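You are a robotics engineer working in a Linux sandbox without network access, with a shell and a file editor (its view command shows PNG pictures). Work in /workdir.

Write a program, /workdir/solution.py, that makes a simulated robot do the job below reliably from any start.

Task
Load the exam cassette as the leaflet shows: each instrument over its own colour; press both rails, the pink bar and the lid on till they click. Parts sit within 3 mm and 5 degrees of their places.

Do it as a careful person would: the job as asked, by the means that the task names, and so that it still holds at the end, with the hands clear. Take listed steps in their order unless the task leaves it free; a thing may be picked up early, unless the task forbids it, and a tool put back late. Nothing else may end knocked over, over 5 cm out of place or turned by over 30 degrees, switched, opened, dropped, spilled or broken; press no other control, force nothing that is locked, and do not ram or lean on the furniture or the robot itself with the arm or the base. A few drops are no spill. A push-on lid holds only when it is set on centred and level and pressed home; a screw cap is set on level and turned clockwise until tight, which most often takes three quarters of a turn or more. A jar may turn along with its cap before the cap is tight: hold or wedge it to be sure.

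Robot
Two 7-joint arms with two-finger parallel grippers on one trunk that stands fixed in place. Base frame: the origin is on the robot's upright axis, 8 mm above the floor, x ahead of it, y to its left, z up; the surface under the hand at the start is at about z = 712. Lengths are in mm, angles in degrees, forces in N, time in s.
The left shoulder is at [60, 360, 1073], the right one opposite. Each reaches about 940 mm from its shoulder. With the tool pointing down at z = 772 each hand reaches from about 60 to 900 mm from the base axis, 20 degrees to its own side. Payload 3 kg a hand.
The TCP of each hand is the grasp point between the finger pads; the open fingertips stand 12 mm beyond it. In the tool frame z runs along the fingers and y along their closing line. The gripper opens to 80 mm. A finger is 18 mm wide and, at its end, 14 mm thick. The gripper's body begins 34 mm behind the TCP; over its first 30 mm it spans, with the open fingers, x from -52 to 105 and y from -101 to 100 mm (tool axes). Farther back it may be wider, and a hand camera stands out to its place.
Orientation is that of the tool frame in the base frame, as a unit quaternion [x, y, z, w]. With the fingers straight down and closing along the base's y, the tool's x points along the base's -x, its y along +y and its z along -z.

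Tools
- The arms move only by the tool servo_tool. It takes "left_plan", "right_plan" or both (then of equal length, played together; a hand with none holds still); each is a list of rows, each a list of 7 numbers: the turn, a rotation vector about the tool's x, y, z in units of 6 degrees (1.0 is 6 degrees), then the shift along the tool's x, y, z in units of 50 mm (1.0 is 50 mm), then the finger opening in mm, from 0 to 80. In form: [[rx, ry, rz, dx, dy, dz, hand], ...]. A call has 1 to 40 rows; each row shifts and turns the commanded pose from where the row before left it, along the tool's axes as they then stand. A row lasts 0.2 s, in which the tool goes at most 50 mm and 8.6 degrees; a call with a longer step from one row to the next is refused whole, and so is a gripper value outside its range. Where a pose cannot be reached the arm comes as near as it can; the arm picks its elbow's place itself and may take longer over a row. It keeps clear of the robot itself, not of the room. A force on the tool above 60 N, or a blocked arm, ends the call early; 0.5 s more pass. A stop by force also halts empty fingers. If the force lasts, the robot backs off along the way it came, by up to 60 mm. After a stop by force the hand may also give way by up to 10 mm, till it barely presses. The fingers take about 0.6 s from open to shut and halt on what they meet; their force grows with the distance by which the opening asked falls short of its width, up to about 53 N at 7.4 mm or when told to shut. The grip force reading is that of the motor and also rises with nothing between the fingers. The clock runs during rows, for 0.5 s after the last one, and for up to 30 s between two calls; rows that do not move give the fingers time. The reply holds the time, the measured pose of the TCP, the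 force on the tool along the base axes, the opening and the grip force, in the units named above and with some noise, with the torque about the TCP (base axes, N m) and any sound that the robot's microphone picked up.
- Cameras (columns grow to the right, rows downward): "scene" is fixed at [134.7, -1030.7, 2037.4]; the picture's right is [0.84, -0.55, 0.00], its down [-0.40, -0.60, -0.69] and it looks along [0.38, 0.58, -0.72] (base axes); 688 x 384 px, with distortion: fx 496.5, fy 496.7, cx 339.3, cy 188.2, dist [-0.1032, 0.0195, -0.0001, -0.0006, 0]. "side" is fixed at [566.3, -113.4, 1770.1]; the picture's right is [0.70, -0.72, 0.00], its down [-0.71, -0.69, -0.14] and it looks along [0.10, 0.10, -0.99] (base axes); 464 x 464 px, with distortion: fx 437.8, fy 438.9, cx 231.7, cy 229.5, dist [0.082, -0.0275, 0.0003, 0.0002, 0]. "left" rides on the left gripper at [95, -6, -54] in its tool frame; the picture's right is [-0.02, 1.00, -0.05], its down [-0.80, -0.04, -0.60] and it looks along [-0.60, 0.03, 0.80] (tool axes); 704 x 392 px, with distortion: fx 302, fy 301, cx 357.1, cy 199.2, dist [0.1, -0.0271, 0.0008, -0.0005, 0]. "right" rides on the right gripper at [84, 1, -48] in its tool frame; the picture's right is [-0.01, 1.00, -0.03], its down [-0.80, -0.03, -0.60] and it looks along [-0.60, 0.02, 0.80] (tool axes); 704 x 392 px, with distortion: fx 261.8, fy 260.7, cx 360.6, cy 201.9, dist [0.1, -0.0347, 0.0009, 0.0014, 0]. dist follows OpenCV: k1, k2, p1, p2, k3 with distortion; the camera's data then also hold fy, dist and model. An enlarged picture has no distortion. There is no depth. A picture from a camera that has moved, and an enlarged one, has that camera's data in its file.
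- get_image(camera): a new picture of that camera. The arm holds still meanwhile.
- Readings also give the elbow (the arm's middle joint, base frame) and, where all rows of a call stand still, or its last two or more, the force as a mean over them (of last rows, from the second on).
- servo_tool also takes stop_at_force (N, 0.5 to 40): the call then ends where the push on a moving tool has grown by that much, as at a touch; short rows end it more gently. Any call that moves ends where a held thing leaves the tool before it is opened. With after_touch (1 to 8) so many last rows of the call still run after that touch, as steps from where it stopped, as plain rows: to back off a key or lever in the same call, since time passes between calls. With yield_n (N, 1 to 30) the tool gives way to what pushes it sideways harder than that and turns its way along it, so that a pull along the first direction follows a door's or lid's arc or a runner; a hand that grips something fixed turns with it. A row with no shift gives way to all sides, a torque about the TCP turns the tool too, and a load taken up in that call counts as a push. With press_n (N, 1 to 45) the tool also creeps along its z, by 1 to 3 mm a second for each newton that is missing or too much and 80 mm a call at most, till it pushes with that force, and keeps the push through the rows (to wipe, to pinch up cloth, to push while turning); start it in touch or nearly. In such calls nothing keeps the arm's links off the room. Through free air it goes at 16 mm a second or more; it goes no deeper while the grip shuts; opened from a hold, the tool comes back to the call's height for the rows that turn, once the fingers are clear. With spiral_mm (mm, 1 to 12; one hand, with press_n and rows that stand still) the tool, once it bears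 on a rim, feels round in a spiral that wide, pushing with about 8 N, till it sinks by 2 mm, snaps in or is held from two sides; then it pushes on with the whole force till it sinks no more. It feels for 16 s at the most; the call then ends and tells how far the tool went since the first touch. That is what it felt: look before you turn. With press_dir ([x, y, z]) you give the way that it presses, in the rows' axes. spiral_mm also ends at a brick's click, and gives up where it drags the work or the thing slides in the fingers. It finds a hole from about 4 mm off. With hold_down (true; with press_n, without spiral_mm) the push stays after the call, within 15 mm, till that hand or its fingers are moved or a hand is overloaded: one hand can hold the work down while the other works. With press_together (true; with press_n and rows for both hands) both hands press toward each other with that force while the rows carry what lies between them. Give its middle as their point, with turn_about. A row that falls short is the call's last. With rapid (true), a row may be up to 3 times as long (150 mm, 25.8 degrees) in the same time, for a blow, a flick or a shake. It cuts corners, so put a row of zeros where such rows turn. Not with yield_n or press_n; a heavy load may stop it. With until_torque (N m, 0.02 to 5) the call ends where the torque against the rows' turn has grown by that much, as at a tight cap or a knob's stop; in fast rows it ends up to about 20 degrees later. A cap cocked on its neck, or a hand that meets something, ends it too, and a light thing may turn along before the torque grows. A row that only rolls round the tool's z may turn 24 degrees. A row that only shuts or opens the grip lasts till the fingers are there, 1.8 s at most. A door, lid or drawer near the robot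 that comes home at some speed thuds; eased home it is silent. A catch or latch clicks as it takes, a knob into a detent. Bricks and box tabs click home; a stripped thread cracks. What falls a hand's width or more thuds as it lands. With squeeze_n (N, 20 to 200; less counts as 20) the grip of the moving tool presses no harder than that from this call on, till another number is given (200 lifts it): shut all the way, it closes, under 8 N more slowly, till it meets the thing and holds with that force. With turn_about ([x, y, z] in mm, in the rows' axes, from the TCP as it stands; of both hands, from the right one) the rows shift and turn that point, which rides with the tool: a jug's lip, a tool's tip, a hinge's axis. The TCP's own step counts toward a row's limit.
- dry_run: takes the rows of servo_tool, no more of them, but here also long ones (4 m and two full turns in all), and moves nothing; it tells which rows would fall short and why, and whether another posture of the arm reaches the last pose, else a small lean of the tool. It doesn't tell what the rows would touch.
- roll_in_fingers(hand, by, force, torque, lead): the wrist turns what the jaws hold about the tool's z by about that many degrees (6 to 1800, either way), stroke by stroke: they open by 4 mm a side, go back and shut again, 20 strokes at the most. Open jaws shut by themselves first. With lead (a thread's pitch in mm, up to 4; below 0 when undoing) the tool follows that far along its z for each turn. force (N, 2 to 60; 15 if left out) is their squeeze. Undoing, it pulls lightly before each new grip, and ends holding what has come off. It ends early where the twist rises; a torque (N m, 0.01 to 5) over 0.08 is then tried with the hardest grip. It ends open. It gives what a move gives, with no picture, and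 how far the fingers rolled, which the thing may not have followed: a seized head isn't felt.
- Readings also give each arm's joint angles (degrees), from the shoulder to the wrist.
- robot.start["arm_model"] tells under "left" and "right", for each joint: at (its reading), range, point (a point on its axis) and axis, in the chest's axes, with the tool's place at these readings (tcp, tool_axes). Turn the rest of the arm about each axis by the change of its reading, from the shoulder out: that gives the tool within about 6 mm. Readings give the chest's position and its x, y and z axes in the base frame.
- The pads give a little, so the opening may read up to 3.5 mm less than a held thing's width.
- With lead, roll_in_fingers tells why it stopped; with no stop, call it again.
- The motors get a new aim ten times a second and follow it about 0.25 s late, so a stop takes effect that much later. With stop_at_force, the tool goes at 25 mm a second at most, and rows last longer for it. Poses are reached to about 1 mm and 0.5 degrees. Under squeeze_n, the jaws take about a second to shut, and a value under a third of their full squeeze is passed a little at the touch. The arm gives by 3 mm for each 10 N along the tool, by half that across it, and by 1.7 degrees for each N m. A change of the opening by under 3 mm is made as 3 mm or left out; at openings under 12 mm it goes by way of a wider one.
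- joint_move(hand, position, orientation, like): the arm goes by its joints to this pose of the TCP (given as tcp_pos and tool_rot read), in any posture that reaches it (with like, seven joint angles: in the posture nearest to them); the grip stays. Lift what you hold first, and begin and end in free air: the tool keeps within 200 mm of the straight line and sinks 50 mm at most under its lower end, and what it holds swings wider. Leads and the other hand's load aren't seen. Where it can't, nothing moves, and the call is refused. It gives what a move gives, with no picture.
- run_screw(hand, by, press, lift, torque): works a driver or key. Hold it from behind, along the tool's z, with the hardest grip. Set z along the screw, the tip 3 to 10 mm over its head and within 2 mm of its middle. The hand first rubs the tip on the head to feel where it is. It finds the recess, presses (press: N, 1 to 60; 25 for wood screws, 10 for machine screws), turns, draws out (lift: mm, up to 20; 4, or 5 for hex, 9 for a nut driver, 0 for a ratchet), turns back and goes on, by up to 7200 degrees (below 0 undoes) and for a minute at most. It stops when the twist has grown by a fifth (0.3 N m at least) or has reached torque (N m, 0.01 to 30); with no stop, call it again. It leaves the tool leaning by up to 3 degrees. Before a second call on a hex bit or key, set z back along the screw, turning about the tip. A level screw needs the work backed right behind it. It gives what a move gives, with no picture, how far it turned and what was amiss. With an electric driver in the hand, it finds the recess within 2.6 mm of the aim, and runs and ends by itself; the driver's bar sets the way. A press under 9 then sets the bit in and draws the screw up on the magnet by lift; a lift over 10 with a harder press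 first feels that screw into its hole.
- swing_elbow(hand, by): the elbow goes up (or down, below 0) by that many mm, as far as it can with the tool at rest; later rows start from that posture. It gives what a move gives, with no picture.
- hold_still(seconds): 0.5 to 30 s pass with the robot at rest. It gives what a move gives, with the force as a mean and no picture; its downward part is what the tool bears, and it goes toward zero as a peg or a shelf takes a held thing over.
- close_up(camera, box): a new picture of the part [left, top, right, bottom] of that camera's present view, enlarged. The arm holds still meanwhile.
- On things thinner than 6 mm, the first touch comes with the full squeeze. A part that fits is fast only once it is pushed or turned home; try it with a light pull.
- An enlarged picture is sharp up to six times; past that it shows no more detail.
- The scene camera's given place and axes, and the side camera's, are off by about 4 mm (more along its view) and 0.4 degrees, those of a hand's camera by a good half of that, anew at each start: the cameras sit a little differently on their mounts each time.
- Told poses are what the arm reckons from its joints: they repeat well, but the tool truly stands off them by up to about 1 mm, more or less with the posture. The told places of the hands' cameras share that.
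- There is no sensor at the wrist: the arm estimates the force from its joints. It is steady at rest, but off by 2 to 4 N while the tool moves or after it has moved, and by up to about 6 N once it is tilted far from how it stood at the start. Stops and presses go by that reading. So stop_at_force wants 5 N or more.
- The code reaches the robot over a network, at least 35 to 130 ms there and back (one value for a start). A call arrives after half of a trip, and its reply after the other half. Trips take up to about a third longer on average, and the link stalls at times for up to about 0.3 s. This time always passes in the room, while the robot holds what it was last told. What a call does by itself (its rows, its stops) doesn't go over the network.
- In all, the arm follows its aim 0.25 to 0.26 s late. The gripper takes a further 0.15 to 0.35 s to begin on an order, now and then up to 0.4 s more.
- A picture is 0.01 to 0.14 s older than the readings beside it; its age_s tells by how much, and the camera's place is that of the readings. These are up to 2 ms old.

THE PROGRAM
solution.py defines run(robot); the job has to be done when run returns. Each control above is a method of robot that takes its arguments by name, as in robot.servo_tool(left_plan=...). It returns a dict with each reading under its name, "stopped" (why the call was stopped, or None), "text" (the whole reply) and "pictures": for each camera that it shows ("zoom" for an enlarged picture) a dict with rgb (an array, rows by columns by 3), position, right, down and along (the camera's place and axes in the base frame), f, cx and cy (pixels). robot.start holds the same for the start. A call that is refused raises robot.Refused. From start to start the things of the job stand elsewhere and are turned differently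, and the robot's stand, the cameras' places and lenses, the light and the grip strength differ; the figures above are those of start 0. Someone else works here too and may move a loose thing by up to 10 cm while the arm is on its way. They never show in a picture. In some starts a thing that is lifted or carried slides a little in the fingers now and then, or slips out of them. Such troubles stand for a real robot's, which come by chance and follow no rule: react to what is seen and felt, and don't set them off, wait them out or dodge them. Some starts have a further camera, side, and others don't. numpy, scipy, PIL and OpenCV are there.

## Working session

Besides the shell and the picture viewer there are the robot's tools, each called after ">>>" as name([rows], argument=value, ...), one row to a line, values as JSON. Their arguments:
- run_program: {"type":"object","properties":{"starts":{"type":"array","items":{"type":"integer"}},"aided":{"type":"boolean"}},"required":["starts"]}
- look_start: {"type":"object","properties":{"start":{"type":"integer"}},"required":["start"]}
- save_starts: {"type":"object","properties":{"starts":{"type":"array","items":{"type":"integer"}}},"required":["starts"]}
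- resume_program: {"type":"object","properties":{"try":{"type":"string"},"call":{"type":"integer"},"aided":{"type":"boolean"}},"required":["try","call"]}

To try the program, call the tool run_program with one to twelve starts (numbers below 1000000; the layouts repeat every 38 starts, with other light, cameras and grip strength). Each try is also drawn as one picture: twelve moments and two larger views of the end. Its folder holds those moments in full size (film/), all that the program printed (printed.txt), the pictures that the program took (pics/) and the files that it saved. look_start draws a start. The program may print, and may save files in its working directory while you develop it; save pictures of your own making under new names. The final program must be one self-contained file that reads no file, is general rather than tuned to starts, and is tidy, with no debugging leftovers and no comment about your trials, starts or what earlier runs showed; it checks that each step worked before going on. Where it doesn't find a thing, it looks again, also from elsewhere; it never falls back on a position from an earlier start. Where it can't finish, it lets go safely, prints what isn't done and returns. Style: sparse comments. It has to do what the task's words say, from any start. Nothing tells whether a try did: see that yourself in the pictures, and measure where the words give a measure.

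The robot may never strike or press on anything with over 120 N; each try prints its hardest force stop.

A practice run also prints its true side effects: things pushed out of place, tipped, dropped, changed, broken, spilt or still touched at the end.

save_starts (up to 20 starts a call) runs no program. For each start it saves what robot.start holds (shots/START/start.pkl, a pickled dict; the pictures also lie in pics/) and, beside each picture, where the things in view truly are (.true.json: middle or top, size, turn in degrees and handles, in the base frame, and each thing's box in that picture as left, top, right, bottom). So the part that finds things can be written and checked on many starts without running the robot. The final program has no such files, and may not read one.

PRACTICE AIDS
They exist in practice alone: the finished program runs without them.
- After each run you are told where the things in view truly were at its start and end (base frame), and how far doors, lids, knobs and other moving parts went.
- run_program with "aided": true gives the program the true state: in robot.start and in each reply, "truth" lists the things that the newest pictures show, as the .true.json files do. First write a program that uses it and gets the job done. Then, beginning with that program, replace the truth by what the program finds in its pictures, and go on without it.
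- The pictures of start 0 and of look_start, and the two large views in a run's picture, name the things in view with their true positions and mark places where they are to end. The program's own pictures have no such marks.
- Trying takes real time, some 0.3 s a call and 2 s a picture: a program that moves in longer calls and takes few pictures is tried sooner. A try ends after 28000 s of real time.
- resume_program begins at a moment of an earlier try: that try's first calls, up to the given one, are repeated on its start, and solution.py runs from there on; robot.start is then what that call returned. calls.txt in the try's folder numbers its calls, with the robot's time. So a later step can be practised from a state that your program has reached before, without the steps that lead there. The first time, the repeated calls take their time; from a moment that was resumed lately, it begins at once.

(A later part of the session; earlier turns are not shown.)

```bash
cd /workdir; ls shots/3/pics; cat shots/3/pics/*.true.json | head -c 3000; echo; for i in $(seq 0 37); do echo -n "$i: "; python3 -c "
import json;d=json.load(open('shots/$i/pics/000_scene.true.json'));print(len(d['things']),[t['name'] for t in d['things']][-6:])"; done
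```

```text
000_left.json
000_left.png
000_left.true.json
000_right.json
000_right.png
000_right.true.json
000_scene.json
000_scene.png
000_scene.true.json
000_side.json
000_side.png
000_side.true.json
{"time_s": 0.0, "things": [{"name": "mouth mirror", "centre": [807.0, 65.0, 735.0], "size": [17.0, 11.0, 137.0], "yaw": -92.0, "tilt": 90, "foot_top_z": [729.0, 740.0], "box": [222, 252, 245, 310]}, {"name": "sickle explorer", "centre": [799.0, 160.0, 735.0], "size": [11.0, 11.0, 149.0], "yaw": -92.0, "tilt": 90, "foot_top_z": [729.0, 740.0], "box": [285, 246, 297, 311]}, {"name": "pocket gauge", "centre": [795.0, 3.0, 735.0], "size": [11.0, 11.0, 149.0], "yaw": -92.0, "tilt": 90, "foot_top_z": [729.0, 740.0], "box": [178, 241, 199, 282]}, {"name": "gum curette", "centre": [800.0, 191.0, 735.0], "size": [11.0, 11.0, 149.0], "yaw": -92.0, "tilt": 90, "foot_top_z": [729.0, 740.0], "box": [306, 249, 315, 312]}, {"name": "spoon excavator", "centre": [798.0, 128.0, 735.0], "size": [11.0, 11.0, 149.0], "yaw": -92.0, "tilt": 90, "foot_top_z": [729.0, 740.0], "box": [264, 246, 278, 310]}, {"name": "amalgam packer", "centre": [796.0, 34.0, 735.0], "size": [11.0, 11.0, 149.0], "yaw": -92.0, "tilt": 90, "foot_top_z": [729.0, 740.0], "box": [199, 243, 219, 282]}, {"name": "liner applicator", "centre": [801.0, 223.0, 735.0], "size": [11.0, 11.0, 149.0], "yaw": -92.0, "tilt": 90, "foot_top_z": [729.0, 740.0], "box": [326, 249, 334, 313]}, {"name": "composite paddle", "centre": [797.0, 97.0, 735.0], "size": [11.0, 11.0, 149.0], "yaw": -92.0, "tilt": 90, "foot_top_z": [729.0, 740.0], "box": [242, 244, 260, 310]}, {"name": "notched rail", "centre": [629.0, -487.0, 728.0], "size": [197.0, 11.0, 18.0], "yaw": 90.0, "tilt": 90, "foot_top_z": [722.0, 733.0]}, {"name": "notched rail", "centre":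 [692.0, -401.0, 731.0], "size": [197.0, 11.0, 18.0], "yaw": -92.0, "tilt": 0, "foot_top_z": [722.0, 740.0]}, {"name": "hold-down bar", "centre": [646.0, -151.0, 727.0], "size": [197.0, 13.0, 10.0], "yaw": -91.0, "tilt": 0, "foot_top_z": [722.0, 732.0], "box": [-41, 181, 121, 201]}, {"name": "slotted cassette lid", "centre": [827.0, -405.0, 735.0], "size": [211.0, 184.0, 27.0], "yaw": -92.0, "tilt": 0, "foot_top_z": [722.0, 749.0], "box": [-45, 239, 36, 326]}]}{"time_s": 0.0, "things": [{"name": "mouth mirror", "centre": [807.0, 65.0, 735.0], "size": [17.0, 11.0, 137.0], "yaw": -92.0, "tilt": 90, "foot_top_z": [729.0, 740.0], "box": [518, 241, 558, 297]}, {"name": "sickle explorer", "centre": [799.0, 160.0, 735.0], "size": [11.0, 11.0, 149.0], "yaw": -92.0, "tilt": 90, "foot_top_z": [729.0, 740.0], "box": [572, 239, 626, 301]}, {"name": "pocket gauge", "centre": [795.0, 3.0, 735.0], "size": [11.0, 11.0, 149.0], "yaw": -92.0, "tilt": 90, "foot_top_z": [729.0, 740.0], "box": [486, 230, 525, 291]}, {"name": "gum curette", "centre": [800.0, 191.0, 735.0], "size": [11.0, 11.0, 149.0], "yaw": -92.0, "tilt": 90, "foot_top_z": [729.0, 740.0], "box": [589, 241, 647, 303]}, {"name": "spoon excavator", "centre": [798.0, 128.0, 735.0], "size": [11.0, 11.0, 149.0], "yaw": -92.0, "tilt": 90, "foot_top_z": [729.0, 740.0], "box": [556, 237, 604, 299]}, {"name": "amalgam packer", "centre": [796.
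0: 14 ['notched rail', 'notched rail', 'hold-down bar', 'slotted cassette lid', 'exam cassette', 'cassette set-up board']
1: 14 ['notched rail', 'notched rail', 'hold-down bar', 'slotted cassette lid', 'cassette set-up board', 'exam cassette']
2: 14 ['notched rail', 'notched rail', 'hold-down bar', 'slotted cassette lid', 'cassette set-up board', 'exam cassette']
3: 12 ['liner applicator', 'composite paddle', 'notched rail', 'notched rail', 'hold-down bar', 'slotted cassette lid']
4: 14 ['notched rail', 'notched rail', 'hold-down bar', 'slotted cassette lid', 'cassette set-up board', 'exam cassette']
5: 14 ['notched rail', 'notched rail', 'hold-down bar', 'slotted cassette lid', 'exam cassette', 'cassette set-up board']
6: 14 ['notched rail', 'notched rail', 'hold-down bar', 'slotted cassette lid', 'cassette set-up board', 'exam cassette']
7: 14 ['notched rail', 'notched rail', 'hold-down bar', 'slotted cassette lid', 'exam cassette', 'cassette set-up board']
8: 14 ['notched rail', 'notched rail', 'hold-down bar', 'slotted cassette lid', 'cassette set-up board', 'exam cassette']
9: 14 ['notched rail', 'notched rail', 'hold-down bar', 'slotted cassette lid', 'exam cassette', 'cassette set-up board']
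10: 14 ['notched rail', 'notched rail', 'hold-down bar', 'slotted cassette lid', 'exam cassette', 'cassette set-up board']
11: 14 ['notched rail', 'notched rail', 'hold-down bar', 'slotted cassette lid', 'exam cassette', 'cassette set-up board']
12: 12 ['liner applicator', 'composite paddle', 'notched rail', 'notched rail', 'hold-down bar', 'slotted cassette lid']
13: 14 ['notched rail', 'notched rail', 'hold-down bar', 'slotted cassette lid', 'cassette set-up board', 'exam cassette']
14: 12 ['liner applicator', 'composite paddle', 'notched rail', 'notched rail', 'hold-down bar', 'slotted cassette lid']
15: 14 ['notched rail', 'notched rail', 'hold-down bar', 'slotted cassette lid', 'cassette set-up board', 'exam cassette']
16: 14 ['notched rail', 'notched rail', 'hold-down bar', 'slotted cassette lid', 'cassette set-up board', 'exam cassette']
17: 12 ['liner applicator', 'composite paddle', 'notched rail', 'notched rail', 'hold-down bar', 'slotted cassette lid']
18: 14 ['notched rail', 'notched rail', 'hold-down bar', 'slotted cassette lid', 'cassette set-up board', 'exam cassette']
19: 14 ['notched rail', 'notched rail', 'hold-down bar', 'slotted cassette lid', 'cassette set-up board', 'exam cassette']
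20: 14 ['notched rail', 'notched rail', 'hold-down bar', 'slotted cassette lid', 'cassette set-up board', 'exam cassette']
21: 14 ['notched rail', 'notched rail', 'hold-down bar', 'slotted cassette lid', 'cassette set-up board', 'exam cassette']
22: 14 ['notched rail', 'notched rail', 'hold-down bar', 'slotted cassette lid', 'cassette set-up board', 'exam cassette']
23: 14 ['notched rail', 'notched rail', 'hold-down bar', 'slotted cassette lid', 'exam cassette', 'cassette set-up board']
24: 14 ['notched rail', 'notched rail', 'hold-down bar', 'slotted cassette lid', 'cassette set-up board', 'exam cassette']
25: 14 ['notched rail', 'notched rail', 'hold-down bar', 'slotted cassette lid', 'exam cassette', 'cassette set-up board']
26: 14 ['notched rail', 'notched rail', 'hold-down bar', 'slotted cassette lid', 'cassette set-up board', 'exam cassette']
27: 14 ['notched rail', 'notched rail', 'hold-down bar', 'slotted cassette lid', 'exam cassette', 'cassette set-up board']
28: 14 ['notched rail', 'notched rail', 'hold-down bar', 'slotted cassette lid', 'cassette set-up board', 'exam cassette']
29: 12 ['liner applicator', 'composite paddle', 'notched rail', 'notched rail', 'hold-down bar', 'slotted cassette lid']
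30: 14 ['notched rail', 'notched rail', 'hold-down bar', 'slotted cassette lid', 'exam cassette', 'cassette set-up board']
31: 14 ['notched rail', 'notched rail', 'hold-down bar', 'slotted cassette lid', 'exam cassette', 'cassette set-up board']
32: 14 ['notched rail', 'notched rail', 'hold-down bar', 'slotted cassette lid', 'cassette set-up board', 'exam cassette']
33: 14 ['notched rail', 'notched rail', 'hold-down bar', 'slotted cassette lid', 'cassette set-up board', 'exam cassette']
34: 14 ['notched rail', 'notched rail', 'hold-down bar', 'slotted cassette lid', 'cassette set-up board', 'exam cassette']
35: 14 ['notched rail', 'notched rail', 'hold-down bar', 'slotted cassette lid', 'cassette set-up board', 'exam cassette']
36: 14 ['notched rail', 'notched rail', 'hold-down bar', 'slotted cassette lid', 'cassette set-up board', 'exam cassette']
37: 14 ['notched rail', 'notched rail', 'hold-down bar', 'slotted cassette lid', 'cassette set-up board', 'exam cassette']
```

```bash
cd /workdir; cat > dev/summ.py <<'E'
import pickle, json, glob, numpy as np
for s in range(38):
    d=pickle.load(open(f'shots/{s}/start.pkl','rb'))
    th=json.load(open(f'shots/{s}/pics/000_scene.true.json'))['things']
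    lid=[t for t in th if 'lid' in t['name']][0]
    bb=[t for t in th if 'exam cassette' == t['name']]
    a=np.radians(lid['yaw']); R=np.array([[np.cos(a),np.sin(a)],[-np.sin(a),np.cos(a)]])
    if bb: b=bb[0]
    else:
        k=lid['size'][0]/213
        b=dict(centre=list(np.round(np.array(lid['centre'][:2])-R.T@[260*k,28*k]))+[0],yaw=lid['yaw'],size=[0],foot_top_z=lid['foot_top_z'])
    print(s, [int(x) for x in b['centre'][:2]],int(b['yaw']),'s',int(lid['size'][0]),'z',int(b['foot_top_z'][0]),end=' | ')
    ins=[]
    for t in th:
        if t is b: continue
        p=np.round(R@(np.array(t['centre'][:2])-b['centre'][:2])).astype(int)
        if t['size'][2]>100 and t['tilt']==90 and t['size'][1]<15: ins.append((int(p[0]),int(p[1]),t['name'][:3],int((t['yaw']-b['yaw']+180)%360-180))); continue
        if 'board' in t['name']: continue
        print(t['name'].split()[-1],p[0],p[1],'y',int((t['yaw']-b['yaw']+180)%360-180),'t',t['tilt'],'z',int(t['foot_top_z'][0]-b['foot_top_z'][0]),end='; ')
    print()
    print('     ',' '.join(f'{i[2]}{"+" if abs(i[3])<20 else "-"}' for i in sorted(ins)), sorted(ins)[0][:2], 'LR',np.round(d['left_tcp_pos']).astype(int),np.round(d['right_tcp_pos']).astype(int))
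E
python3 dev/summ.py
```

```text
0 [831, -22] -76 s 213 z 720 | rail 259 -169 y -174 t 90 z 0; rail 261 -105 y 0 t 0 z 0; bar 36 -156 y -180 t 0 z 0; lid 260 31 y 0 t 0 z 0; 
      lin- gum- sic- spo+ com+ mou+ ama+ poc+ (-372, -16) LR [ 542  360 1018] [ 666 -134 1049]
1 [794, -172] -91 s 208 z 731 | rail 265 -195 y 177 t 90 z -8; rail 254 -108 y 0 t 0 z 0; bar 14 -195 y 165 t 9 z -8; lid 255 26 y 0 t 0 z 0; 
      lin- gum- sic+ spo+ com+ mou+ ama+ poc+ (-364, -12) LR [568 246 985] [ 567 -231 1059]
2 [812, -134] -86 s 207 z 725 | rail 264 -163 y 178 t 0 z 0; rail 272 -197 y 3 t 90 z -8; bar -91 -219 y 176 t 0 z -8; lid 253 28 y 0 t 0 z 0; 
      gum- lin- sic+ spo+ com+ mou+ ama+ poc+ (-363, -16) LR [ 551  270 1056] [ 563 -240 1028]
3 [808, -147] -92 s 211 z 722 | rail 346 -167 y -178 t 90 z 0; rail 258 -107 y 0 t 0 z 0; bar 10 -162 y 1 t 0 z 0; lid 257 28 y 0 t 0 z 0; 
      lin+ gum+ sic+ spo+ com+ mou+ ama+ poc+ (-370, -20) LR [528 257 974] [ 489 -267 1049]
4 [767, -91] -98 s 207 z 723 | rail 240 -162 y -176 t 0 z 0; rail 236 -202 y -179 t 0 z -8; bar -15 -159 y 0 t 0 z 0; lid 253 27 y 0 t 0 z 0; 
      gum+ lin- sic+ spo+ com+ mou+ ama+ poc+ (-363, -12) LR [ 586  234 1032] [ 534 -183  973]
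5 [816, -85] -86 s 217 z 727 | rail 321 -186 y -16 t 90 z 0; rail 265 -112 y 0 t 0 z 0; bar -13 -183 y -11 t 0 z 0; lid 266 28 y 0 t 0 z 0; 
      sic- lin- gum- spo+ com+ mou+ ama+ poc+ (-380, -13) LR [438 747 989] [ 626 -263 1018]
6 [824, -18] -80 s 208 z 728 | rail 249 -161 y -175 t 0 z 0; rail 254 -104 y 0 t 0 z 0; bar 42 -155 y -177 t 0 z 0; lid 253 30 y 0 t 0 z 0; 
      lin- gum- sic+ spo+ com+ mou+ ama+ poc+ (-364, -15) LR [ 473  296 1037] [ 522 -167  999]
7 [802, 96] -88 s 217 z 719 | rail 265 -158 y -180 t 0 z 0; rail 264 -111 y 0 t 0 z 0; bar 11 -144 y 174 t 0 z 0; lid 265 29 y 0 t 0 z 0; 
      lin+ sic- gum+ spo+ com+ mou+ ama+ poc+ (-381, -14) LR [ 403  376 1050] [645 -26 963]
8 [810, -50] -83 s 210 z 731 | rail 279 -198 y -3 t 90 z -8; rail 258 -105 y 0 t 0 z 0; bar -15 -156 y 172 t 0 z 0; lid 258 30 y 0 t 0 z 0; 
      gum- lin- sic+ spo+ com+ mou+ ama+ poc+ (-368, -17) LR [ 446  255 1018] [ 556 -201  984]
9 [782, -75] -102 s 214 z 719 | rail 262 -154 y 178 t 0 z 0; rail 261 -108 y 0 t 0 z 0; bar -11 -139 y 177 t 0 z 0; lid 261 30 y 0 t 0 z 0; 
      lin- sic- gum- spo+ com+ mou+ ama+ poc+ (-375, -16) LR [531 251 995] [ 544 -246  965]
10 [818, -32] -89 s 210 z 730 | rail 295 -160 y -172 t 90 z 0; rail 257 -105 y 0 t 0 z 0; bar -3 -164 y -177 t 0 z 0; lid 256 31 y 0 t 0 z 0; 
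      gum- lin- sic+ spo+ com+ mou+ ama+ poc+ (-367, -17) LR [ 578  265 1075] [ 623 -218 1048]
11 [773, -1] -92 s 207 z 728 | rail 253 -149 y -180 t 0 z 0; rail 253 -104 y 0 t 0 z 0; bar -27 -223 y 1 t 0 z -7; lid 253 29 y 0 t 0 z 0; 
      lin+ gum+ sic+ spo+ com+ mou+ ama+ poc+ (-362, -14) LR [ 553  380 1055] [ 544 -176 1032]
12 [794, -125] -90 s 218 z 734 | rail 271 -163 y 179 t 0 z 0; rail 266 -111 y 0 t 0 z 0; bar -138 -168 y -14 t 0 z 0; lid 266 29 y 0 t 0 z 0; 
      gum- sic+ lin+ spo+ com+ mou+ ama+ poc+ (-382, -12) LR [ 522  283 1000] [ 471 -251 1066]
13 [820, -47] -81 s 205 z 729 | rail 251 -149 y 0 t 0 z 0; rail 300 -186 y 2 t 113 z -7; bar 5 -149 y -176 t 0 z 0; lid 250 27 y 0 t 0 z 0; 
      lin- gum- sic+ spo+ com+ mou+ ama+ poc+ (-360, -13) LR [ 544  276 1041] [ 549 -170 1066]
14 [825, 16] -81 s 211 z 737 | rail 253 -161 y 2 t 0 z 0; rail 257 -108 y 0 t 0 z 0; bar -66 -177 y 169 t 0 z 0; lid 258 28 y 0 t 0 z 0; 
      gum- lin- sic+ spo+ com+ mou+ ama+ poc+ (-369, -12) LR [ 494  341 1039] [ 498 -159 1049]
15 [801, 34] -80 s 208 z 730 | rail 271 -155 y 176 t 0 z 0; rail 334 -188 y -6 t 104 z -8; bar -19 -144 y -176 t 0 z 0; lid 254 29 y 0 t 0 z 0; 
      lin- gum- sic+ spo+ com+ mou+ ama+ poc+ (-365, -17) LR [ 409  335 1068] [479 -77 988]
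16 [819, -61] -85 s 213 z 728 | rail 311 -188 y 163 t 80 z -8; rail 261 -107 y 0 t 0 z 0; bar -159 -146 y 6 t 0 z 0; lid 260 30 y 0 t 0 z 0; 
      lin- sic- gum- spo+ com+ mou+ ama+ poc+ (-375, -15) LR [ 487  196 1008] [ 515 -119 1008]
17 [839, -52] -85 s 206 z 724 | rail 251 -162 y 2 t 0 z 0; rail 253 -105 y 0 t 0 z 0; bar 34 -129 y -173 t 0 z 0; lid 251 27 y 0 t 0 z 0; 
      lin+ gum+ sic+ spo+ com+ mou+ ama+ poc+ (-361, -20) LR [ 599  305 1069] [ 510 -147 1059]
18 [820, -114] -87 s 217 z 722 | rail 254 -185 y 161 t 90 z 0; rail 265 -111 y 0 t 0 z 0; bar -18 -157 y 176 t 0 z 0; lid 265 28 y 0 t 0 z 0; 
      gum- sic+ lin+ spo+ com+ mou+ ama+ poc+ (-380, -14) LR [ 629  254 1061] [ 643 -192 1007]
19 [801, -34] -83 s 219 z 724 | rail 282 -198 y -1 t 119 z -8; rail 269 -109 y 0 t 0 z 0; bar -69 -164 y 171 t 0 z 0; lid 268 32 y 0 t 0 z 0; 
      lin+ gum+ sic- spo+ com+ mou+ ama+ poc+ (-383, -18) LR [ 458  287 1045] [ 617 -213 1005]
20 [783, -276] -94 s 204 z 722 | rail 254 -164 y 0 t 0 z 0; rail 249 -105 y 0 t 0 z 0; bar -90 -212 y 8 t 0 z -7; lid 250 26 y 0 t 0 z 0; 
      gum- lin- sic+ spo+ com+ mou+ ama+ poc+ (-358, -12) LR [ 674  116 1013] [ 529 -310 1063]
21 [814, -49] -82 s 205 z 728 | rail 251 -149 y 0 t 0 z 0; rail 251 -105 y 0 t 0 z 0; bar 18 -166 y -2 t 0 z 0; lid 251 27 y 0 t 0 z 0; 
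      lin+ gum+ sic+ spo+ com+ mou+ ama+ poc+ (-360, -13) LR [ 536  263 1018] [ 526 -152 1040]
22 [812, -82] -94 s 213 z 726 | rail 313 -174 y -9 t 90 z 0; rail 261 -107 y 0 t 0 z 0; bar -73 -181 y -171 t 0 z 0; lid 261 30 y 0 t 0 z 0; 
      gum- sic+ lin+ spo+ com+ mou+ ama+ poc+ (-375, -16) LR [ 483  300 1019] [ 549 -195  978]
23 [787, -73] -102 s 210 z 735 | rail 271 -167 y 177 t 0 z 0; rail 259 -208 y 171 t 90 z -7; bar -87 -143 y -4 t 0 z 0; lid 257 27 y 0 t 0 z 0; 
      gum- lin- sic+ spo+ com+ mou+ ama+ poc+ (-368, -13) LR [ 474  309 1036] [ 642 -231 1075]
24 [794, 0] -87 s 212 z 726 | rail 339 -181 y 10 t 90 z 0; rail 260 -107 y 0 t 0 z 0; bar -72 -164 y -175 t 0 z 0; lid 260 29 y 0 t 0 z 0; 
      lin- gum- sic+ spo+ com+ mou+ ama+ poc+ (-372, -16) LR [ 434  314 1051] [ 548 -144  982]
25 [808, -89] -99 s 214 z 727 | rail 294 -177 y -173 t 90 z 0; rail 261 -108 y 0 t 0 z 0; bar -112 -202 y -180 t 0 z -7; lid 262 29 y 0 t 0 z 0; 
      gum- sic+ lin+ spo+ com+ mou+ ama+ poc+ (-375, -14) LR [ 548  321 1052] [ 615 -214 1010]
26 [784, 76] -79 s 204 z 732 | rail 249 -150 y 0 t 0 z 0; rail 248 -105 y 0 t 0 z 0; bar 44 -142 y -165 t 0 z 0; lid 250 26 y 0 t 0 z 0; 
      gum+ lin- sic+ spo+ com+ mou+ ama+ poc+ (-358, -12) LR [ 445  397 1019] [ 560 -114 1072]
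27 [803, -60] -82 s 220 z 727 | rail 269 -159 y -180 t 0 z 0; rail 325 -179 y 179 t 90 z 0; bar -184 -183 y -8 t 0 z 0; lid 269 31 y 0 t 0 z 0; 
      lin+ sic+ gum- spo+ com+ mou+ ama+ poc+ (-386, -16) LR [ 608  300 1009] [ 649 -177 1024]
28 [801, 88] -79 s 221 z 720 | rail 21 -178 y -7 t 90 z 0; rail 269 -112 y 0 t 0 z 0; bar 312 -180 y 176 t 0 z 0; lid 270 29 y 0 t 0 z 0; 
      gum- lin- sic- spo+ com+ mou+ ama+ poc+ (-387, -13) LR [487 450 974] [ 612  -24 1030]
29 [761, -266] -96 s 218 z 721 | rail 257 -172 y -176 t 0 z 0; rail 267 -111 y 0 t 0 z 0; bar -79 -171 y -14 t 0 z 0; lid 266 29 y 0 t 0 z 0; 
      lin- sic+ gum+ spo+ com+ mou+ ama+ poc+ (-383, -17) LR [613 112 971] [ 437 -339 1058]
30 [762, -135] -95 s 205 z 730 | rail 247 -176 y -179 t 90 z 0; rail 250 -105 y 0 t 0 z 0; bar -22 -150 y -176 t 0 z 0; lid 251 27 y 0 t 0 z 0; 
      lin- gum- sic+ spo+ com+ mou+ ama+ poc+ (-360, -12) LR [ 598  186 1017] [ 604 -327  990]
31 [812, -30] -82 s 217 z 738 | rail 352 -167 y -174 t 90 z 0; rail 266 -108 y 0 t 0 z 0; bar -116 -183 y 10 t 0 z 0; lid 265 31 y 0 t 0 z 0; 
      gum+ lin- sic- spo+ com+ mou+ ama+ poc+ (-380, -17) LR [ 515  337 1024] [ 655 -204 1018]
32 [784, 39] -79 s 212 z 733 | rail 261 -160 y 175 t 0 z 0; rail 295 -195 y -9 t 102 z -8; bar 12 -173 y -174 t 0 z 0; lid 259 28 y 0 t 0 z 0; 
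      gum- lin- sic+ spo+ com+ mou+ ama+ poc+ (-370, -14) LR [ 436  282 1016] [ 481  -66 1004]
33 [796, -77] -80 s 218 z 729 | rail 254 -187 y -179 t 90 z 0; rail 266 -112 y 0 t 0 z 0; bar 66 -168 y 1 t 0 z 0; lid 267 28 y 0 t 0 z 0; 
      gum- lin- sic- spo+ com+ mou+ ama+ poc+ (-382, -12) LR [ 479  256 1048] [ 576 -202 1022]
34 [843, -94] -81 s 212 z 729 | rail 259 -153 y -180 t 0 z 0; rail 259 -107 y 0 t 0 z 0; bar -58 -172 y 177 t 0 z 0; lid 259 29 y 0 t 0 z 0; 
      gum- lin- sic+ spo+ com+ mou+ ama+ poc+ (-372, -14) LR [ 619  229 1005] [ 625 -246  990]
35 [806, -8] -96 s 220 z 727 | rail 233 -183 y 17 t 90 z 0; rail 269 -113 y 0 t 0 z 0; bar -147 -173 y -176 t 0 z 0; lid 270 28 y 0 t 0 z 0; 
      gum- sic+ lin- spo+ com+ mou+ ama+ poc+ (-386, -12) LR [ 509  385 1001] [ 530 -159 1023]
36 [782, -66] -95 s 210 z 735 | rail 235 -163 y 179 t 0 z 0; rail 256 -107 y 0 t 0 z 0; bar 128 -214 y -176 t 0 z -7; lid 256 28 y 0 t 0 z 0; 
      lin- gum- sic+ spo+ com+ mou+ ama+ poc+ (-368, -14) LR [ 579  351 1040] [ 509 -206 1041]
37 [785, -185] -93 s 208 z 729 | rail 266 -158 y 176 t 0 z 0; rail 253 -107 y 0 t 0 z 0; bar -36 -219 y 179 t 0 z -8; lid 254 26 y 0 t 0 z 0; 
      lin- gum- sic+ spo+ com+ mou+ ama+ poc+ (-364, -11) LR [ 589  186 1014] [ 508 -268 1061]
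```

```bash
cd /workdir; cat > dev/base.py <<'E'
import numpy as np, pickle
from scipy.spatial.transform import Rotation as Rot

def down(yaw, pitch=0.0):
    return (Rot.from_euler('z', yaw, degrees=True) * Rot.from_quat([0, 1, 0, 0]) * Rot.from_euler('y', pitch, degrees=True)).as_matrix()

class Bot:
    def __init__(s, robot):
        s.r = robot; s.st = robot.start; s.gap = {'left': 80, 'right': 80}; s.n = 0
    def pose(s, h):
        return np.array(s.st[h + '_tcp_pos'], float), Rot.from_quat(s.st[h + '_tool_rot']).as_matrix()
    def rows(s, h, way, gap=None, step=45, turn=8):
        p, R = s.pose(h); out = []
        if gap is not None: s.gap[h] = gap
        for p1, R1 in way:
            p1 = np.array(p1, float)
            rv = Rot.from_matrix(R.T @ R1).as_rotvec()
            n = max(1, int(np.ceil(max(np.linalg.norm(p1 - p) / step, np.degrees(np.linalg.norm(rv)) / turn))))
            d = (p1 - p) / n
            for i in range(n):
                out.append([*map(float, np.degrees(rv) / n / 6), *map(float, R.T @ d / 50), float(s.gap[h])])
                R = R @ Rot.from_rotvec(rv / n).as_matrix()
            p = p1
        return out
    def go(s, h, p, R=None, gap=None, step=45, turn=8, still=0, **kw):
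        if R is None: R = s.pose(h)[1]
        rows = s.rows(h, [(p, R)], gap, step, turn) + [[0] * 6 + [float(s.gap[h])]] * still
        for i in range(0, len(rows), 40):
            s.st = s.r.servo_tool(**{h + '_plan': rows[i:i + 40]}, **kw)
        q, Q = s.pose(h)
        print('go', h, np.round(p, 1), 'err', np.round(q - p, 1), np.round(np.degrees(Rot.from_matrix(Q @ R.T).as_rotvec()), 1), 'F', s.st[h + '_ft_force'], 'gap', s.st[h + '_finger_gap'], s.st['stopped'], 't', s.st['clock'])
        return s.st
    def save(s, name, rep):
        pickle.dump(rep, open(f'{s.n:02d}_{name}.pkl', 'wb')); s.n += 1
    def pic(s, cam, name=''):
        rep = s.r.get_image(camera=cam); s.save(name or cam, rep); return rep
    def zoom(s, cam, box, name=''):
        rep = s.r.close_up(camera=cam, box=[int(b) for b in box]); s.save(name or 'z' + cam, rep); return rep

def project(c, P):
    P = np.atleast_2d(P) - c['position']
    x = P @ c['right'] / (P @ c['along']); y = P @ c['down'] / (P @ c['along'])
    if 'dist' in c and c['dist'] is not None:
        k1, k2, p1, p2, k3 = c['dist']; r = x * x + y * y; g = 1 + k1 * r + k2 * r * r + k3 * r ** 3
        x, y = x * g + 2 * p1 * x * y + p2 * (r + 2 * x * x), y * g + p1 * (r + 2 * y * y) + 2 * p2 * x * y
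    return np.stack([c['cx'] + c['f'] * x, c['cy'] + c.get('fy', c['f']) * y], -1)
E
cat dev/base.py > solution.py; cat >> solution.py <<'E'
def run(robot):
    b = Bot(robot)
    T = {t['name']: t for t in robot.start['truth']} if isinstance(robot.start['truth'], list) else robot.start['truth']
    print(robot.start['truth'])
    c = np.array([831, -22, 720.]); yaw = 14
    ex = np.array([np.cos(np.radians(-76)), np.sin(np.radians(-76)), 0]); ey = np.cross([0, 0, 1], ex); ez = np.array([0, 0, 1.])
    st = b.go('right', c + 70 * ey + 240 * ez, down(yaw, -20))
    print(st['text'], list(st), list(st['pictures']))
    r = b.pic('right', 'leaflet')
    print(r['text'])
    for box in ([150, 50, 560, 330],):
        r = b.zoom('right', box)
        print(r['text'], {k: {a: (x if a != 'rgb' else x.shape) for a, x in v.items()} for k, v in r['pictures'].items()})
    b.go('right', c + 90 * ey + 220 * ez, down(yaw, 30))
    b.pic('right', 'cass')
    r = b.zoom('right', [200, 50, 520, 330])
    print(r['text'], {k: {a: (x if a != 'rgb' else x.shape) for a, x in v.items()} for k, v in r['pictures'].items()})
E
```

```text
(no output)
```

>>> run_program(starts=[0], aided=true)

```text
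start 0: the program ran to its end; ended at 3 s after 6 calls; force stops 0; side effects: none; picture: runs/003_start0/film.png
truly, at the start (base frame, mm): mouth mirror middle [774.0, 184.0, 733.0], turned -76.0 degrees; sickle explorer middle [741.0, 274.0, 733.0], turned 104.0 degrees; pocket gauge middle [780.0, 120.0, 733.0], turned -76.0 degrees; gum curette middle [733.0, 305.0, 733.0], turned 104.0 degrees; spoon excavator middle [748.0, 243.0, 733.0], turned -76.0 degrees; amalgam packer middle [772.0, 151.0, 733.0], turned -76.0 degrees; liner applicator middle [725.0, 335.0, 733.0], turned 104.0 degrees; composite paddle middle [756.0, 212.0, 733.0], turned -76.0 degrees; notched rail middle [730.0, -314.0, 726.0], turned 110.0 degrees; notched rail middle [792.0, -301.0, 729.0], turned -76.0 degrees; hold-down bar middle [688.0, -95.0, 725.0], turned 104.0 degrees; slotted cassette lid middle [924.0, -267.0, 733.0], turned -76.0 degrees; exam cassette middle [831.0, -22.0, 738.0], turned -76.0 degrees; cassette set-up board middle [808.0, -28.0, 725.0], turned -76.0 degrees
truly, at the end (base frame, mm): mouth mirror middle [774.0, 184.0, 733.0], turned -76.0 degrees; sickle explorer middle [741.0, 274.0, 733.0], turned 104.0 degrees; pocket gauge middle [780.0, 120.0, 733.0], turned -76.0 degrees; gum curette middle [733.0, 305.0, 733.0], turned 104.0 degrees; spoon excavator middle [748.0, 243.0, 733.0], turned -76.0 degrees; amalgam packer middle [772.0, 151.0, 733.0], turned -76.0 degrees; liner applicator middle [725.0, 335.0, 733.0], turned 104.0 degrees; composite paddle middle [756.0, 212.0, 733.0], turned -76.0 degrees; notched rail middle [730.0, -314.0, 726.0], turned 110.0 degrees; notched rail middle [792.0, -301.0, 729.0], turned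 -76.0 degrees; hold-down bar middle [688.0, -95.0, 725.0], turned 104.0 degrees; slotted cassette lid middle [924.0, -267.0, 733.0], turned -76.0 degrees; exam cassette middle [831.0, -22.0, 738.0], turned -76.0 degrees; cassette set-up board middle [808.0, -28.0, 725.0], turned -76.0 degrees; cassette leaflet middle [1099.0, 25.0, 847.0], turned -75.0 degrees
 -22.0, 738.0], 'size': [206.0, 179.0, 37.0], 'yaw': -76.0, 'tilt': 0, 'foot_top_z': [720.0, 756.0]}, {'name': 'cassette set-up board', 'centre': [808.0, -28.0, 725.0], 'size': [799.0, 318.0, 26.0], 'yaw': -76.0, 'tilt': 0, 'foot_top_z': [712.0, 738.0]}]
go right [898.9  -5.1 960. ] err [-49.6 -27.   17.6] [-0.3  4.4 -2.9] F [0.3, -1.0, -0.6] gap 79.9 None t 2.0
clock: 2.0
left_tcp_pos: [541.7, 360.2, 1017.9]
left_tool_rot: [0.0, 1.0, 0.0, 0.0]
left_ft_force: [-0.7, 0.5, 0.8]
left_moment: [-0.18, -0.26, -0.21]
left_finger_gap: 79.9
left_gripper_force: 0.2
left_joint angles: [-0.3, -7.5, 0.3, 135.7, 0.0, 51.8, 0.0]
left_elbow: [99.8, 360.0, 1397.0]
right_tcp_pos: [849.3, -32.1, 977.6]
right_tool_rot: [-0.095, 0.986, 0.019, 0.135]
right_ft_force: [0.3, -1.0, -0.6]
right_moment: [0.13, 0.14, -0.01]
right_finger_gap: 79.9
right_gripper_force: 0.0
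right_joint angles: [21.8, 68.6, 4.5, 27.4, -7.2, 68.6, 13.6]
right_elbow: [359.1, -233.1, 1111.9]
right hand out of reach, approached as far as the arm can: row 6 (row 6: the arm is stretched; short by 19.0 mm and 2.0 degrees)
right joints allow a turn about the tool's z of: [110.0, -220.0]
chest position: [0.2, 0.0, 1073.0]
chest axes: [[1.0, 0.0001, -0.0001], [-0.0001, 1.0, 0.0], [0.0001, 0.0, 1.0]] ['stopped', 'text', 'clock', 'left_tcp_pos', 'left_tool_rot', 'left_ft_force', 'left_moment', 'left_finger_gap', 'left_gripper_force', 'left_joint angles', 'left_elbow', 'right_tcp_pos', 'right_tool_rot', 'right_ft_force', 'right_moment', 'right_finger_gap', 'right_gripper_force', 'right_joint angles', 'right_elbow', 'right hand out of reach, approached as far as the arm can', "right joints allow a turn about the tool's z of", 'chest position', 'chest axes', 'truth', 'pictures'] []
taken
1.42 times; it has an f, cx and cy of its own {'zoom': {'position': array([ 758.2,  -49.2, 1001.5]), 'right': array([-0.19  ,  0.9809,  0.0424]), 'down': array([0.5965, 0.081 , 0.7984]), 'along': array([ 0.7797,  0.177 , -0.6005]), 'f': 372.6, 'cx': 359.8, 'cy': 211.3, 'age_s': 0.051, 'rgb': (390, 704, 3)}}
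go right [ 9.183e+02 -2.000e-01  9.400e+02] err [-68.4 -32.2  37.5] [ 10.6 -44.5  -3. ] F [0.3, -1.0, -1.3] gap 79.9 None t 2.9
1.42 times; it has an f, cx and cy of its own {'zoom': {'position': array([ 758.5,  -49.4, 1001. ]), 'right': array([-0.1896,  0.981 ,  0.0425]), 'down': array([0.5965, 0.0807, 0.7985]), 'along': array([ 0.7798,  0.1768, -0.6005]), 'f': 372.6, 'cx': 353.2, 'cy': 211.3, 'age_s': 0.036, 'rgb': (390, 704, 3)}}
```

```bash
cd /workdir; ls -R runs/003_start0; cat runs/003_start0/calls.txt
```

```text
runs/003_start0:
00_leaflet.pkl
01_zright.pkl
02_cass.pkl
03_zright.pkl
calls.txt
film
film.png
pics
printed.txt
solution.py

runs/003_start0/film:
00_0s.png
01_0s.png
02_0s.png
03_0s.png
04_0s.png
05_0s.png
06_3s.png
07_3s.png
08_3s.png
09_3s.png
10_3s.png
11_3s.png

runs/003_start0/pics:
000_left.json
000_left.png
000_right.json
000_right.png
000_scene.json
000_scene.png
000_side.json
000_side.png
002_right.json
002_right.png
003_zoom.json
003_zoom.png
005_right.json
005_right.png
006_zoom.json
006_zoom.png
1 2.0 s servo_tool
2 2.1 s get_image
3 2.1 s close_up
4 2.9 s servo_tool
5 3.0 s get_image
6 3.1 s close_up
```

View /workdir/runs/003_start0/film.png

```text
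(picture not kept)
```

```bash
cd /workdir; cat dev/base.py > solution.py; cat >> solution.py <<'E'
def zat(b, cam, c, P, half, name):
    uv = project(c, P)[0]; d = (P - c['position']) @ c['along']; w = c['f'] * half / d
    print(name, uv, w)
    box = [max(0, uv[0] - w), max(0, uv[1] - w * .56), min(703, uv[0] + w), min(391, uv[1] + w * .56)]
    try:
        r = b.zoom(cam, box, name); print(r['text'], r['pictures']['zoom']['rgb'].shape)
    except Exception as e: print('refused', e)
def run(robot):
    b = Bot(robot)
    c = np.array([831, -22, 720.]); yaw = 14
    ex = np.array([np.cos(np.radians(-76)), np.sin(np.radians(-76)), 0]); ey = np.cross([0, 0, 1], ex); ez = np.array([0, 0, 1.])
    st = b.go('right', c + 50 * ey + 230 * ez, down(yaw, -50))
    cam = b.pic('right', 'leaflet')['pictures']['right']
    L = np.array([1099, 25, 847.])
    up = ez * .94 + ey * .34
    for i, (a, h) in enumerate([(-85, 55), (85, 55), (-85, -65), (85, -65)]):
        zat(b, 'right', cam, L + a * ex + h * up, 120, f'leaf{i}')
    b.go('right', c - 60 * ey + 100 * ez, down(yaw, 0))
    cam = b.pic('right', 'cass')['pictures']['right']
    zat(b, 'right', cam, c, 140, 'cass')
    zat(b, 'right', cam, c + 85 * ex + 10 * ez, 70, 'cassR')
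    zat(b, 'right', cam, c - 85 * ex + 10 * ez, 70, 'cassL')
    b.go('right', c - 110 * ey + 260 * ex + 70 * ez, down(yaw, 0))
    cam = b.pic('right', 'rails')['pictures']['right']
    zat(b, 'right', cam, c + 200 * ex - 140 * ey + 10 * ez, 80, 'railL')
    zat(b, 'right', cam, c + 320 * ex - 140 * ey + 10 * ez, 80, 'railR')
    zat(b, 'right', cam, c + 260 * ex + 30 * ey + 10 * ez, 140, 'lid')
    b.go('right', c - 110 * ey + 36 * ex + 70 * ez, down(yaw, -10))
    cam = b.pic('right', 'bar')['pictures']['right']
    zat(b, 'right', cam, c + 36 * ex - 156 * ey + 5 * ez, 120, 'bar')
    b.go('left', c - 260 * ex + 20 * ey + 100 * ez, down(yaw, 0))
    cam = b.pic('left', 'rack')['pictures']['left']
    zat(b, 'left', cam, c - 260 * ex - 16 * ey + 10 * ez, 150, 'rack')
E
```

```text
(no output)
```

>>> run_program(starts=[0], aided=true)

```text
start 0: the program ran to its end; ended at 11 s after 22 calls; force stops 0; side effects: none; picture: runs/004_start0/film.png
truly, at the start (base frame, mm): mouth mirror middle [774.0, 184.0, 733.0], turned -76.0 degrees; sickle explorer middle [741.0, 274.0, 733.0], turned 104.0 degrees; pocket gauge middle [780.0, 120.0, 733.0], turned -76.0 degrees; gum curette middle [733.0, 305.0, 733.0], turned 104.0 degrees; spoon excavator middle [748.0, 243.0, 733.0], turned -76.0 degrees; amalgam packer middle [772.0, 151.0, 733.0], turned -76.0 degrees; liner applicator middle [725.0, 335.0, 733.0], turned 104.0 degrees; composite paddle middle [756.0, 212.0, 733.0], turned -76.0 degrees; notched rail middle [730.0, -314.0, 726.0], turned 110.0 degrees; notched rail middle [792.0, -301.0, 729.0], turned -76.0 degrees; hold-down bar middle [688.0, -95.0, 725.0], turned 104.0 degrees; slotted cassette lid middle [924.0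, -267.0, 733.0], turned -76.0 degrees; exam cassette middle [831.0, -22.0, 738.0], turned -76.0 degrees; cassette set-up board middle [808.0, -28.0, 725.0], turned -76.0 degrees
truly, at the end (base frame, mm): mouth mirror middle [774.0, 184.0, 733.0], turned -76.0 degrees; sickle explorer middle [741.0, 274.0, 733.0], turned 104.0 degrees; pocket gauge middle [780.0, 120.0, 733.0], turned -76.0 degrees; gum curette middle [733.0, 305.0, 733.0], turned 104.0 degrees; spoon excavator middle [748.0, 243.0, 733.0], turned -76.0 degrees; amalgam packer middle [772.0, 151.0, 733.0], turned -76.0 degrees; liner applicator middle [725.0, 335.0, 733.0], turned 104.0 degrees; composite paddle middle [756.0, 212.0, 733.0], turned -76.0 degrees; notched rail middle [730.0, -314.0, 726.0], turned 110.0 degrees; notched rail middle [792.0, -301.0, 729.0], turned -76.0 degrees; hold-down bar middle [688.0, -95.0, 725.0], turned 104.0 degrees; slotted cassette lid middle [924.0, -267.0, 733.0], turned -76.0 degrees; cassette set-up board middle [808.0, -28.0, 725.0], turned -76.0 degrees; exam cassette middle [831.0, -22.0, 738.0], turned -76.0 degrees; cassette leaflet middle [1099.0, 25.0, 847.0], turned -75.0 degrees
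go right [879.5  -9.9 950. ] err [-0.2 -0.1 -0.7] [ 0.2  0.2 -0.1] F [1.3, -1.7, -2.7] gap 79.9 None t 2.1
leaf0 [407.04895716 199.42236096] 94.56798453889922
3.69 times; it has an f, cx and cy of its own (390, 704, 3)
leaf1 [271.36413771 203.47436986] 95.39803469693531
3.68 times; it has an f, cx and cy of its own (390, 704, 3)
leaf2 [410.80212765  96.71222704] 105.78657791177616
3.41 times; it has an f, cx and cy of its own (390, 704, 3)
leaf3 [256.67150406  99.58792983] 106.82632963990761
3.32 times; it has an f, cx and cy of its own (390, 704, 3)
go right [772.8 -36.5 820. ] err [ 0.8 -0.6  1.2] [-0.1 -0.5  0.3] F [2.3, -1.5, -1.2] gap 79.9 None t 4.3
cass [356.83426422 230.80187021] 178.79469196550747
1.98 times; it has an f, cx and cy of its own (390, 704, 3)
cassR [241.06492684 243.32566384] 93.65564023590025
3.75 times; it has an f, cx and cy of its own (390, 704, 3)
cassL [471.28023312 238.26613627] 92.33473577983386
3.81 times; it has an f, cx and cy of its own (390, 704, 3)
go right [ 787.2 -300.9  790. ] err [-1.6  0.2 -0.7] [0.1 0.  0.1] F [1.2, 0.5, -0.7] gap 79.9 None t 6.3
railL [486.26980424 150.50780676] 174.62792931570038
2.03 times; it has an f, cx and cy of its own (390, 704, 3)
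railR [215.33416459 156.66940356] 177.61826955560008
1.99 times; it has an f, cx and cy of its own (390, 704, 3)
lid [358.29481153 339.03370247] 165.26084320119008
2.21 times; it has an f, cx and cy of its own (390, 704, 3)
go right [733.  -83.5 790. ] err [ 1.4 -0.6 -1.1] [-0.4  0.4 -0.2] F [0.9, -0.7, -0.2] gap 79.9 None t 8.1
bar [352.11296599  88.75192742] 320.6016320502587
1.17 times; it has an f, cx and cy of its own (390, 704, 3)
go left [787.5 235.1 820. ] err [-0.  -0.2  0.1] [0.1 0.  0.1] F [-0.7, 0.2, 0.4] gap 79.9 None t 10.4
rack [355.34848267 120.28673264] 299.9327026031469
1.25 times; it has an f, cx and cy of its own (390, 704, 3)
```

```bash
cd /workdir; ls runs/004_start0/pics/*.png; cat > dev/mont.py <<'E'
import sys
from PIL import Image
# mont.py out cols rot scale files...
out,cols,rot,sc=sys.argv[1],int(sys.argv[2]),int(sys.argv[3]),float(sys.argv[4]); fs=sys.argv[5:]
ims=[Image.open(f).convert('RGB').rotate(rot,expand=True) for f in fs]
ims=[i.resize((int(i.width*sc),int(i.height*sc)),Image.LANCZOS) for i in ims]
w=max(i.width for i in ims); h=max(i.height for i in ims)
W=Image.new('RGB',(w*cols,h*((len(ims)+cols-1)//cols)))
for k,i in enumerate(ims): W.paste(i,(w*(k%cols),h*(k//cols)))
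W.save(out)
E
cd runs/004_start0/pics; python3 /workdir/dev/mont.py /workdir/out/leaf.png 2 180 1.4 003_zoom.png 004_zoom.png 005_zoom.png 006_zoom.png; python3 /workdir/dev/mont.py /workdir/out/cass.png 2 180 1.4 008_right.png 009_zoom.png 011_zoom.png 010_zoom.png;  python3 /workdir/dev/mont.py /workdir/out/parts.png 2 180 1.2 013_right.png 016_zoom.png 014_zoom.png 015_zoom.png  019_zoom.png 022_zoom.png
```

```text
runs/004_start0/pics/000_left.png
runs/004_start0/pics/000_right.png
runs/004_start0/pics/000_scene.png
runs/004_start0/pics/000_side.png
runs/004_start0/pics/002_right.png
runs/004_start0/pics/003_zoom.png
runs/004_start0/pics/004_zoom.png
runs/004_start0/pics/005_zoom.png
runs/004_start0/pics/006_zoom.png
runs/004_start0/pics/008_right.png
runs/004_start0/pics/009_zoom.png
runs/004_start0/pics/010_zoom.png
runs/004_start0/pics/011_zoom.png
runs/004_start0/pics/014_right.png
runs/004_start0/pics/015_zoom.png
runs/004_start0/pics/016_zoom.png
runs/004_start0/pics/017_zoom.png
runs/004_start0/pics/019_right.png
runs/004_start0/pics/020_zoom.png
runs/004_start0/pics/022_left.png
runs/004_start0/pics/023_zoom.pngTraceback (most recent call last):
  File "/workdir/dev/mont.py", line 5, in <module>
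    ims=[Image.open(f).convert('RGB').rotate(rot,expand=True) for f in fs]
         ~~~~~~~~~~^^^
    fp = builtins.open(filename, "rb")
FileNotFoundError: [Errno 2] No such file or directory: '013_right.png'
```

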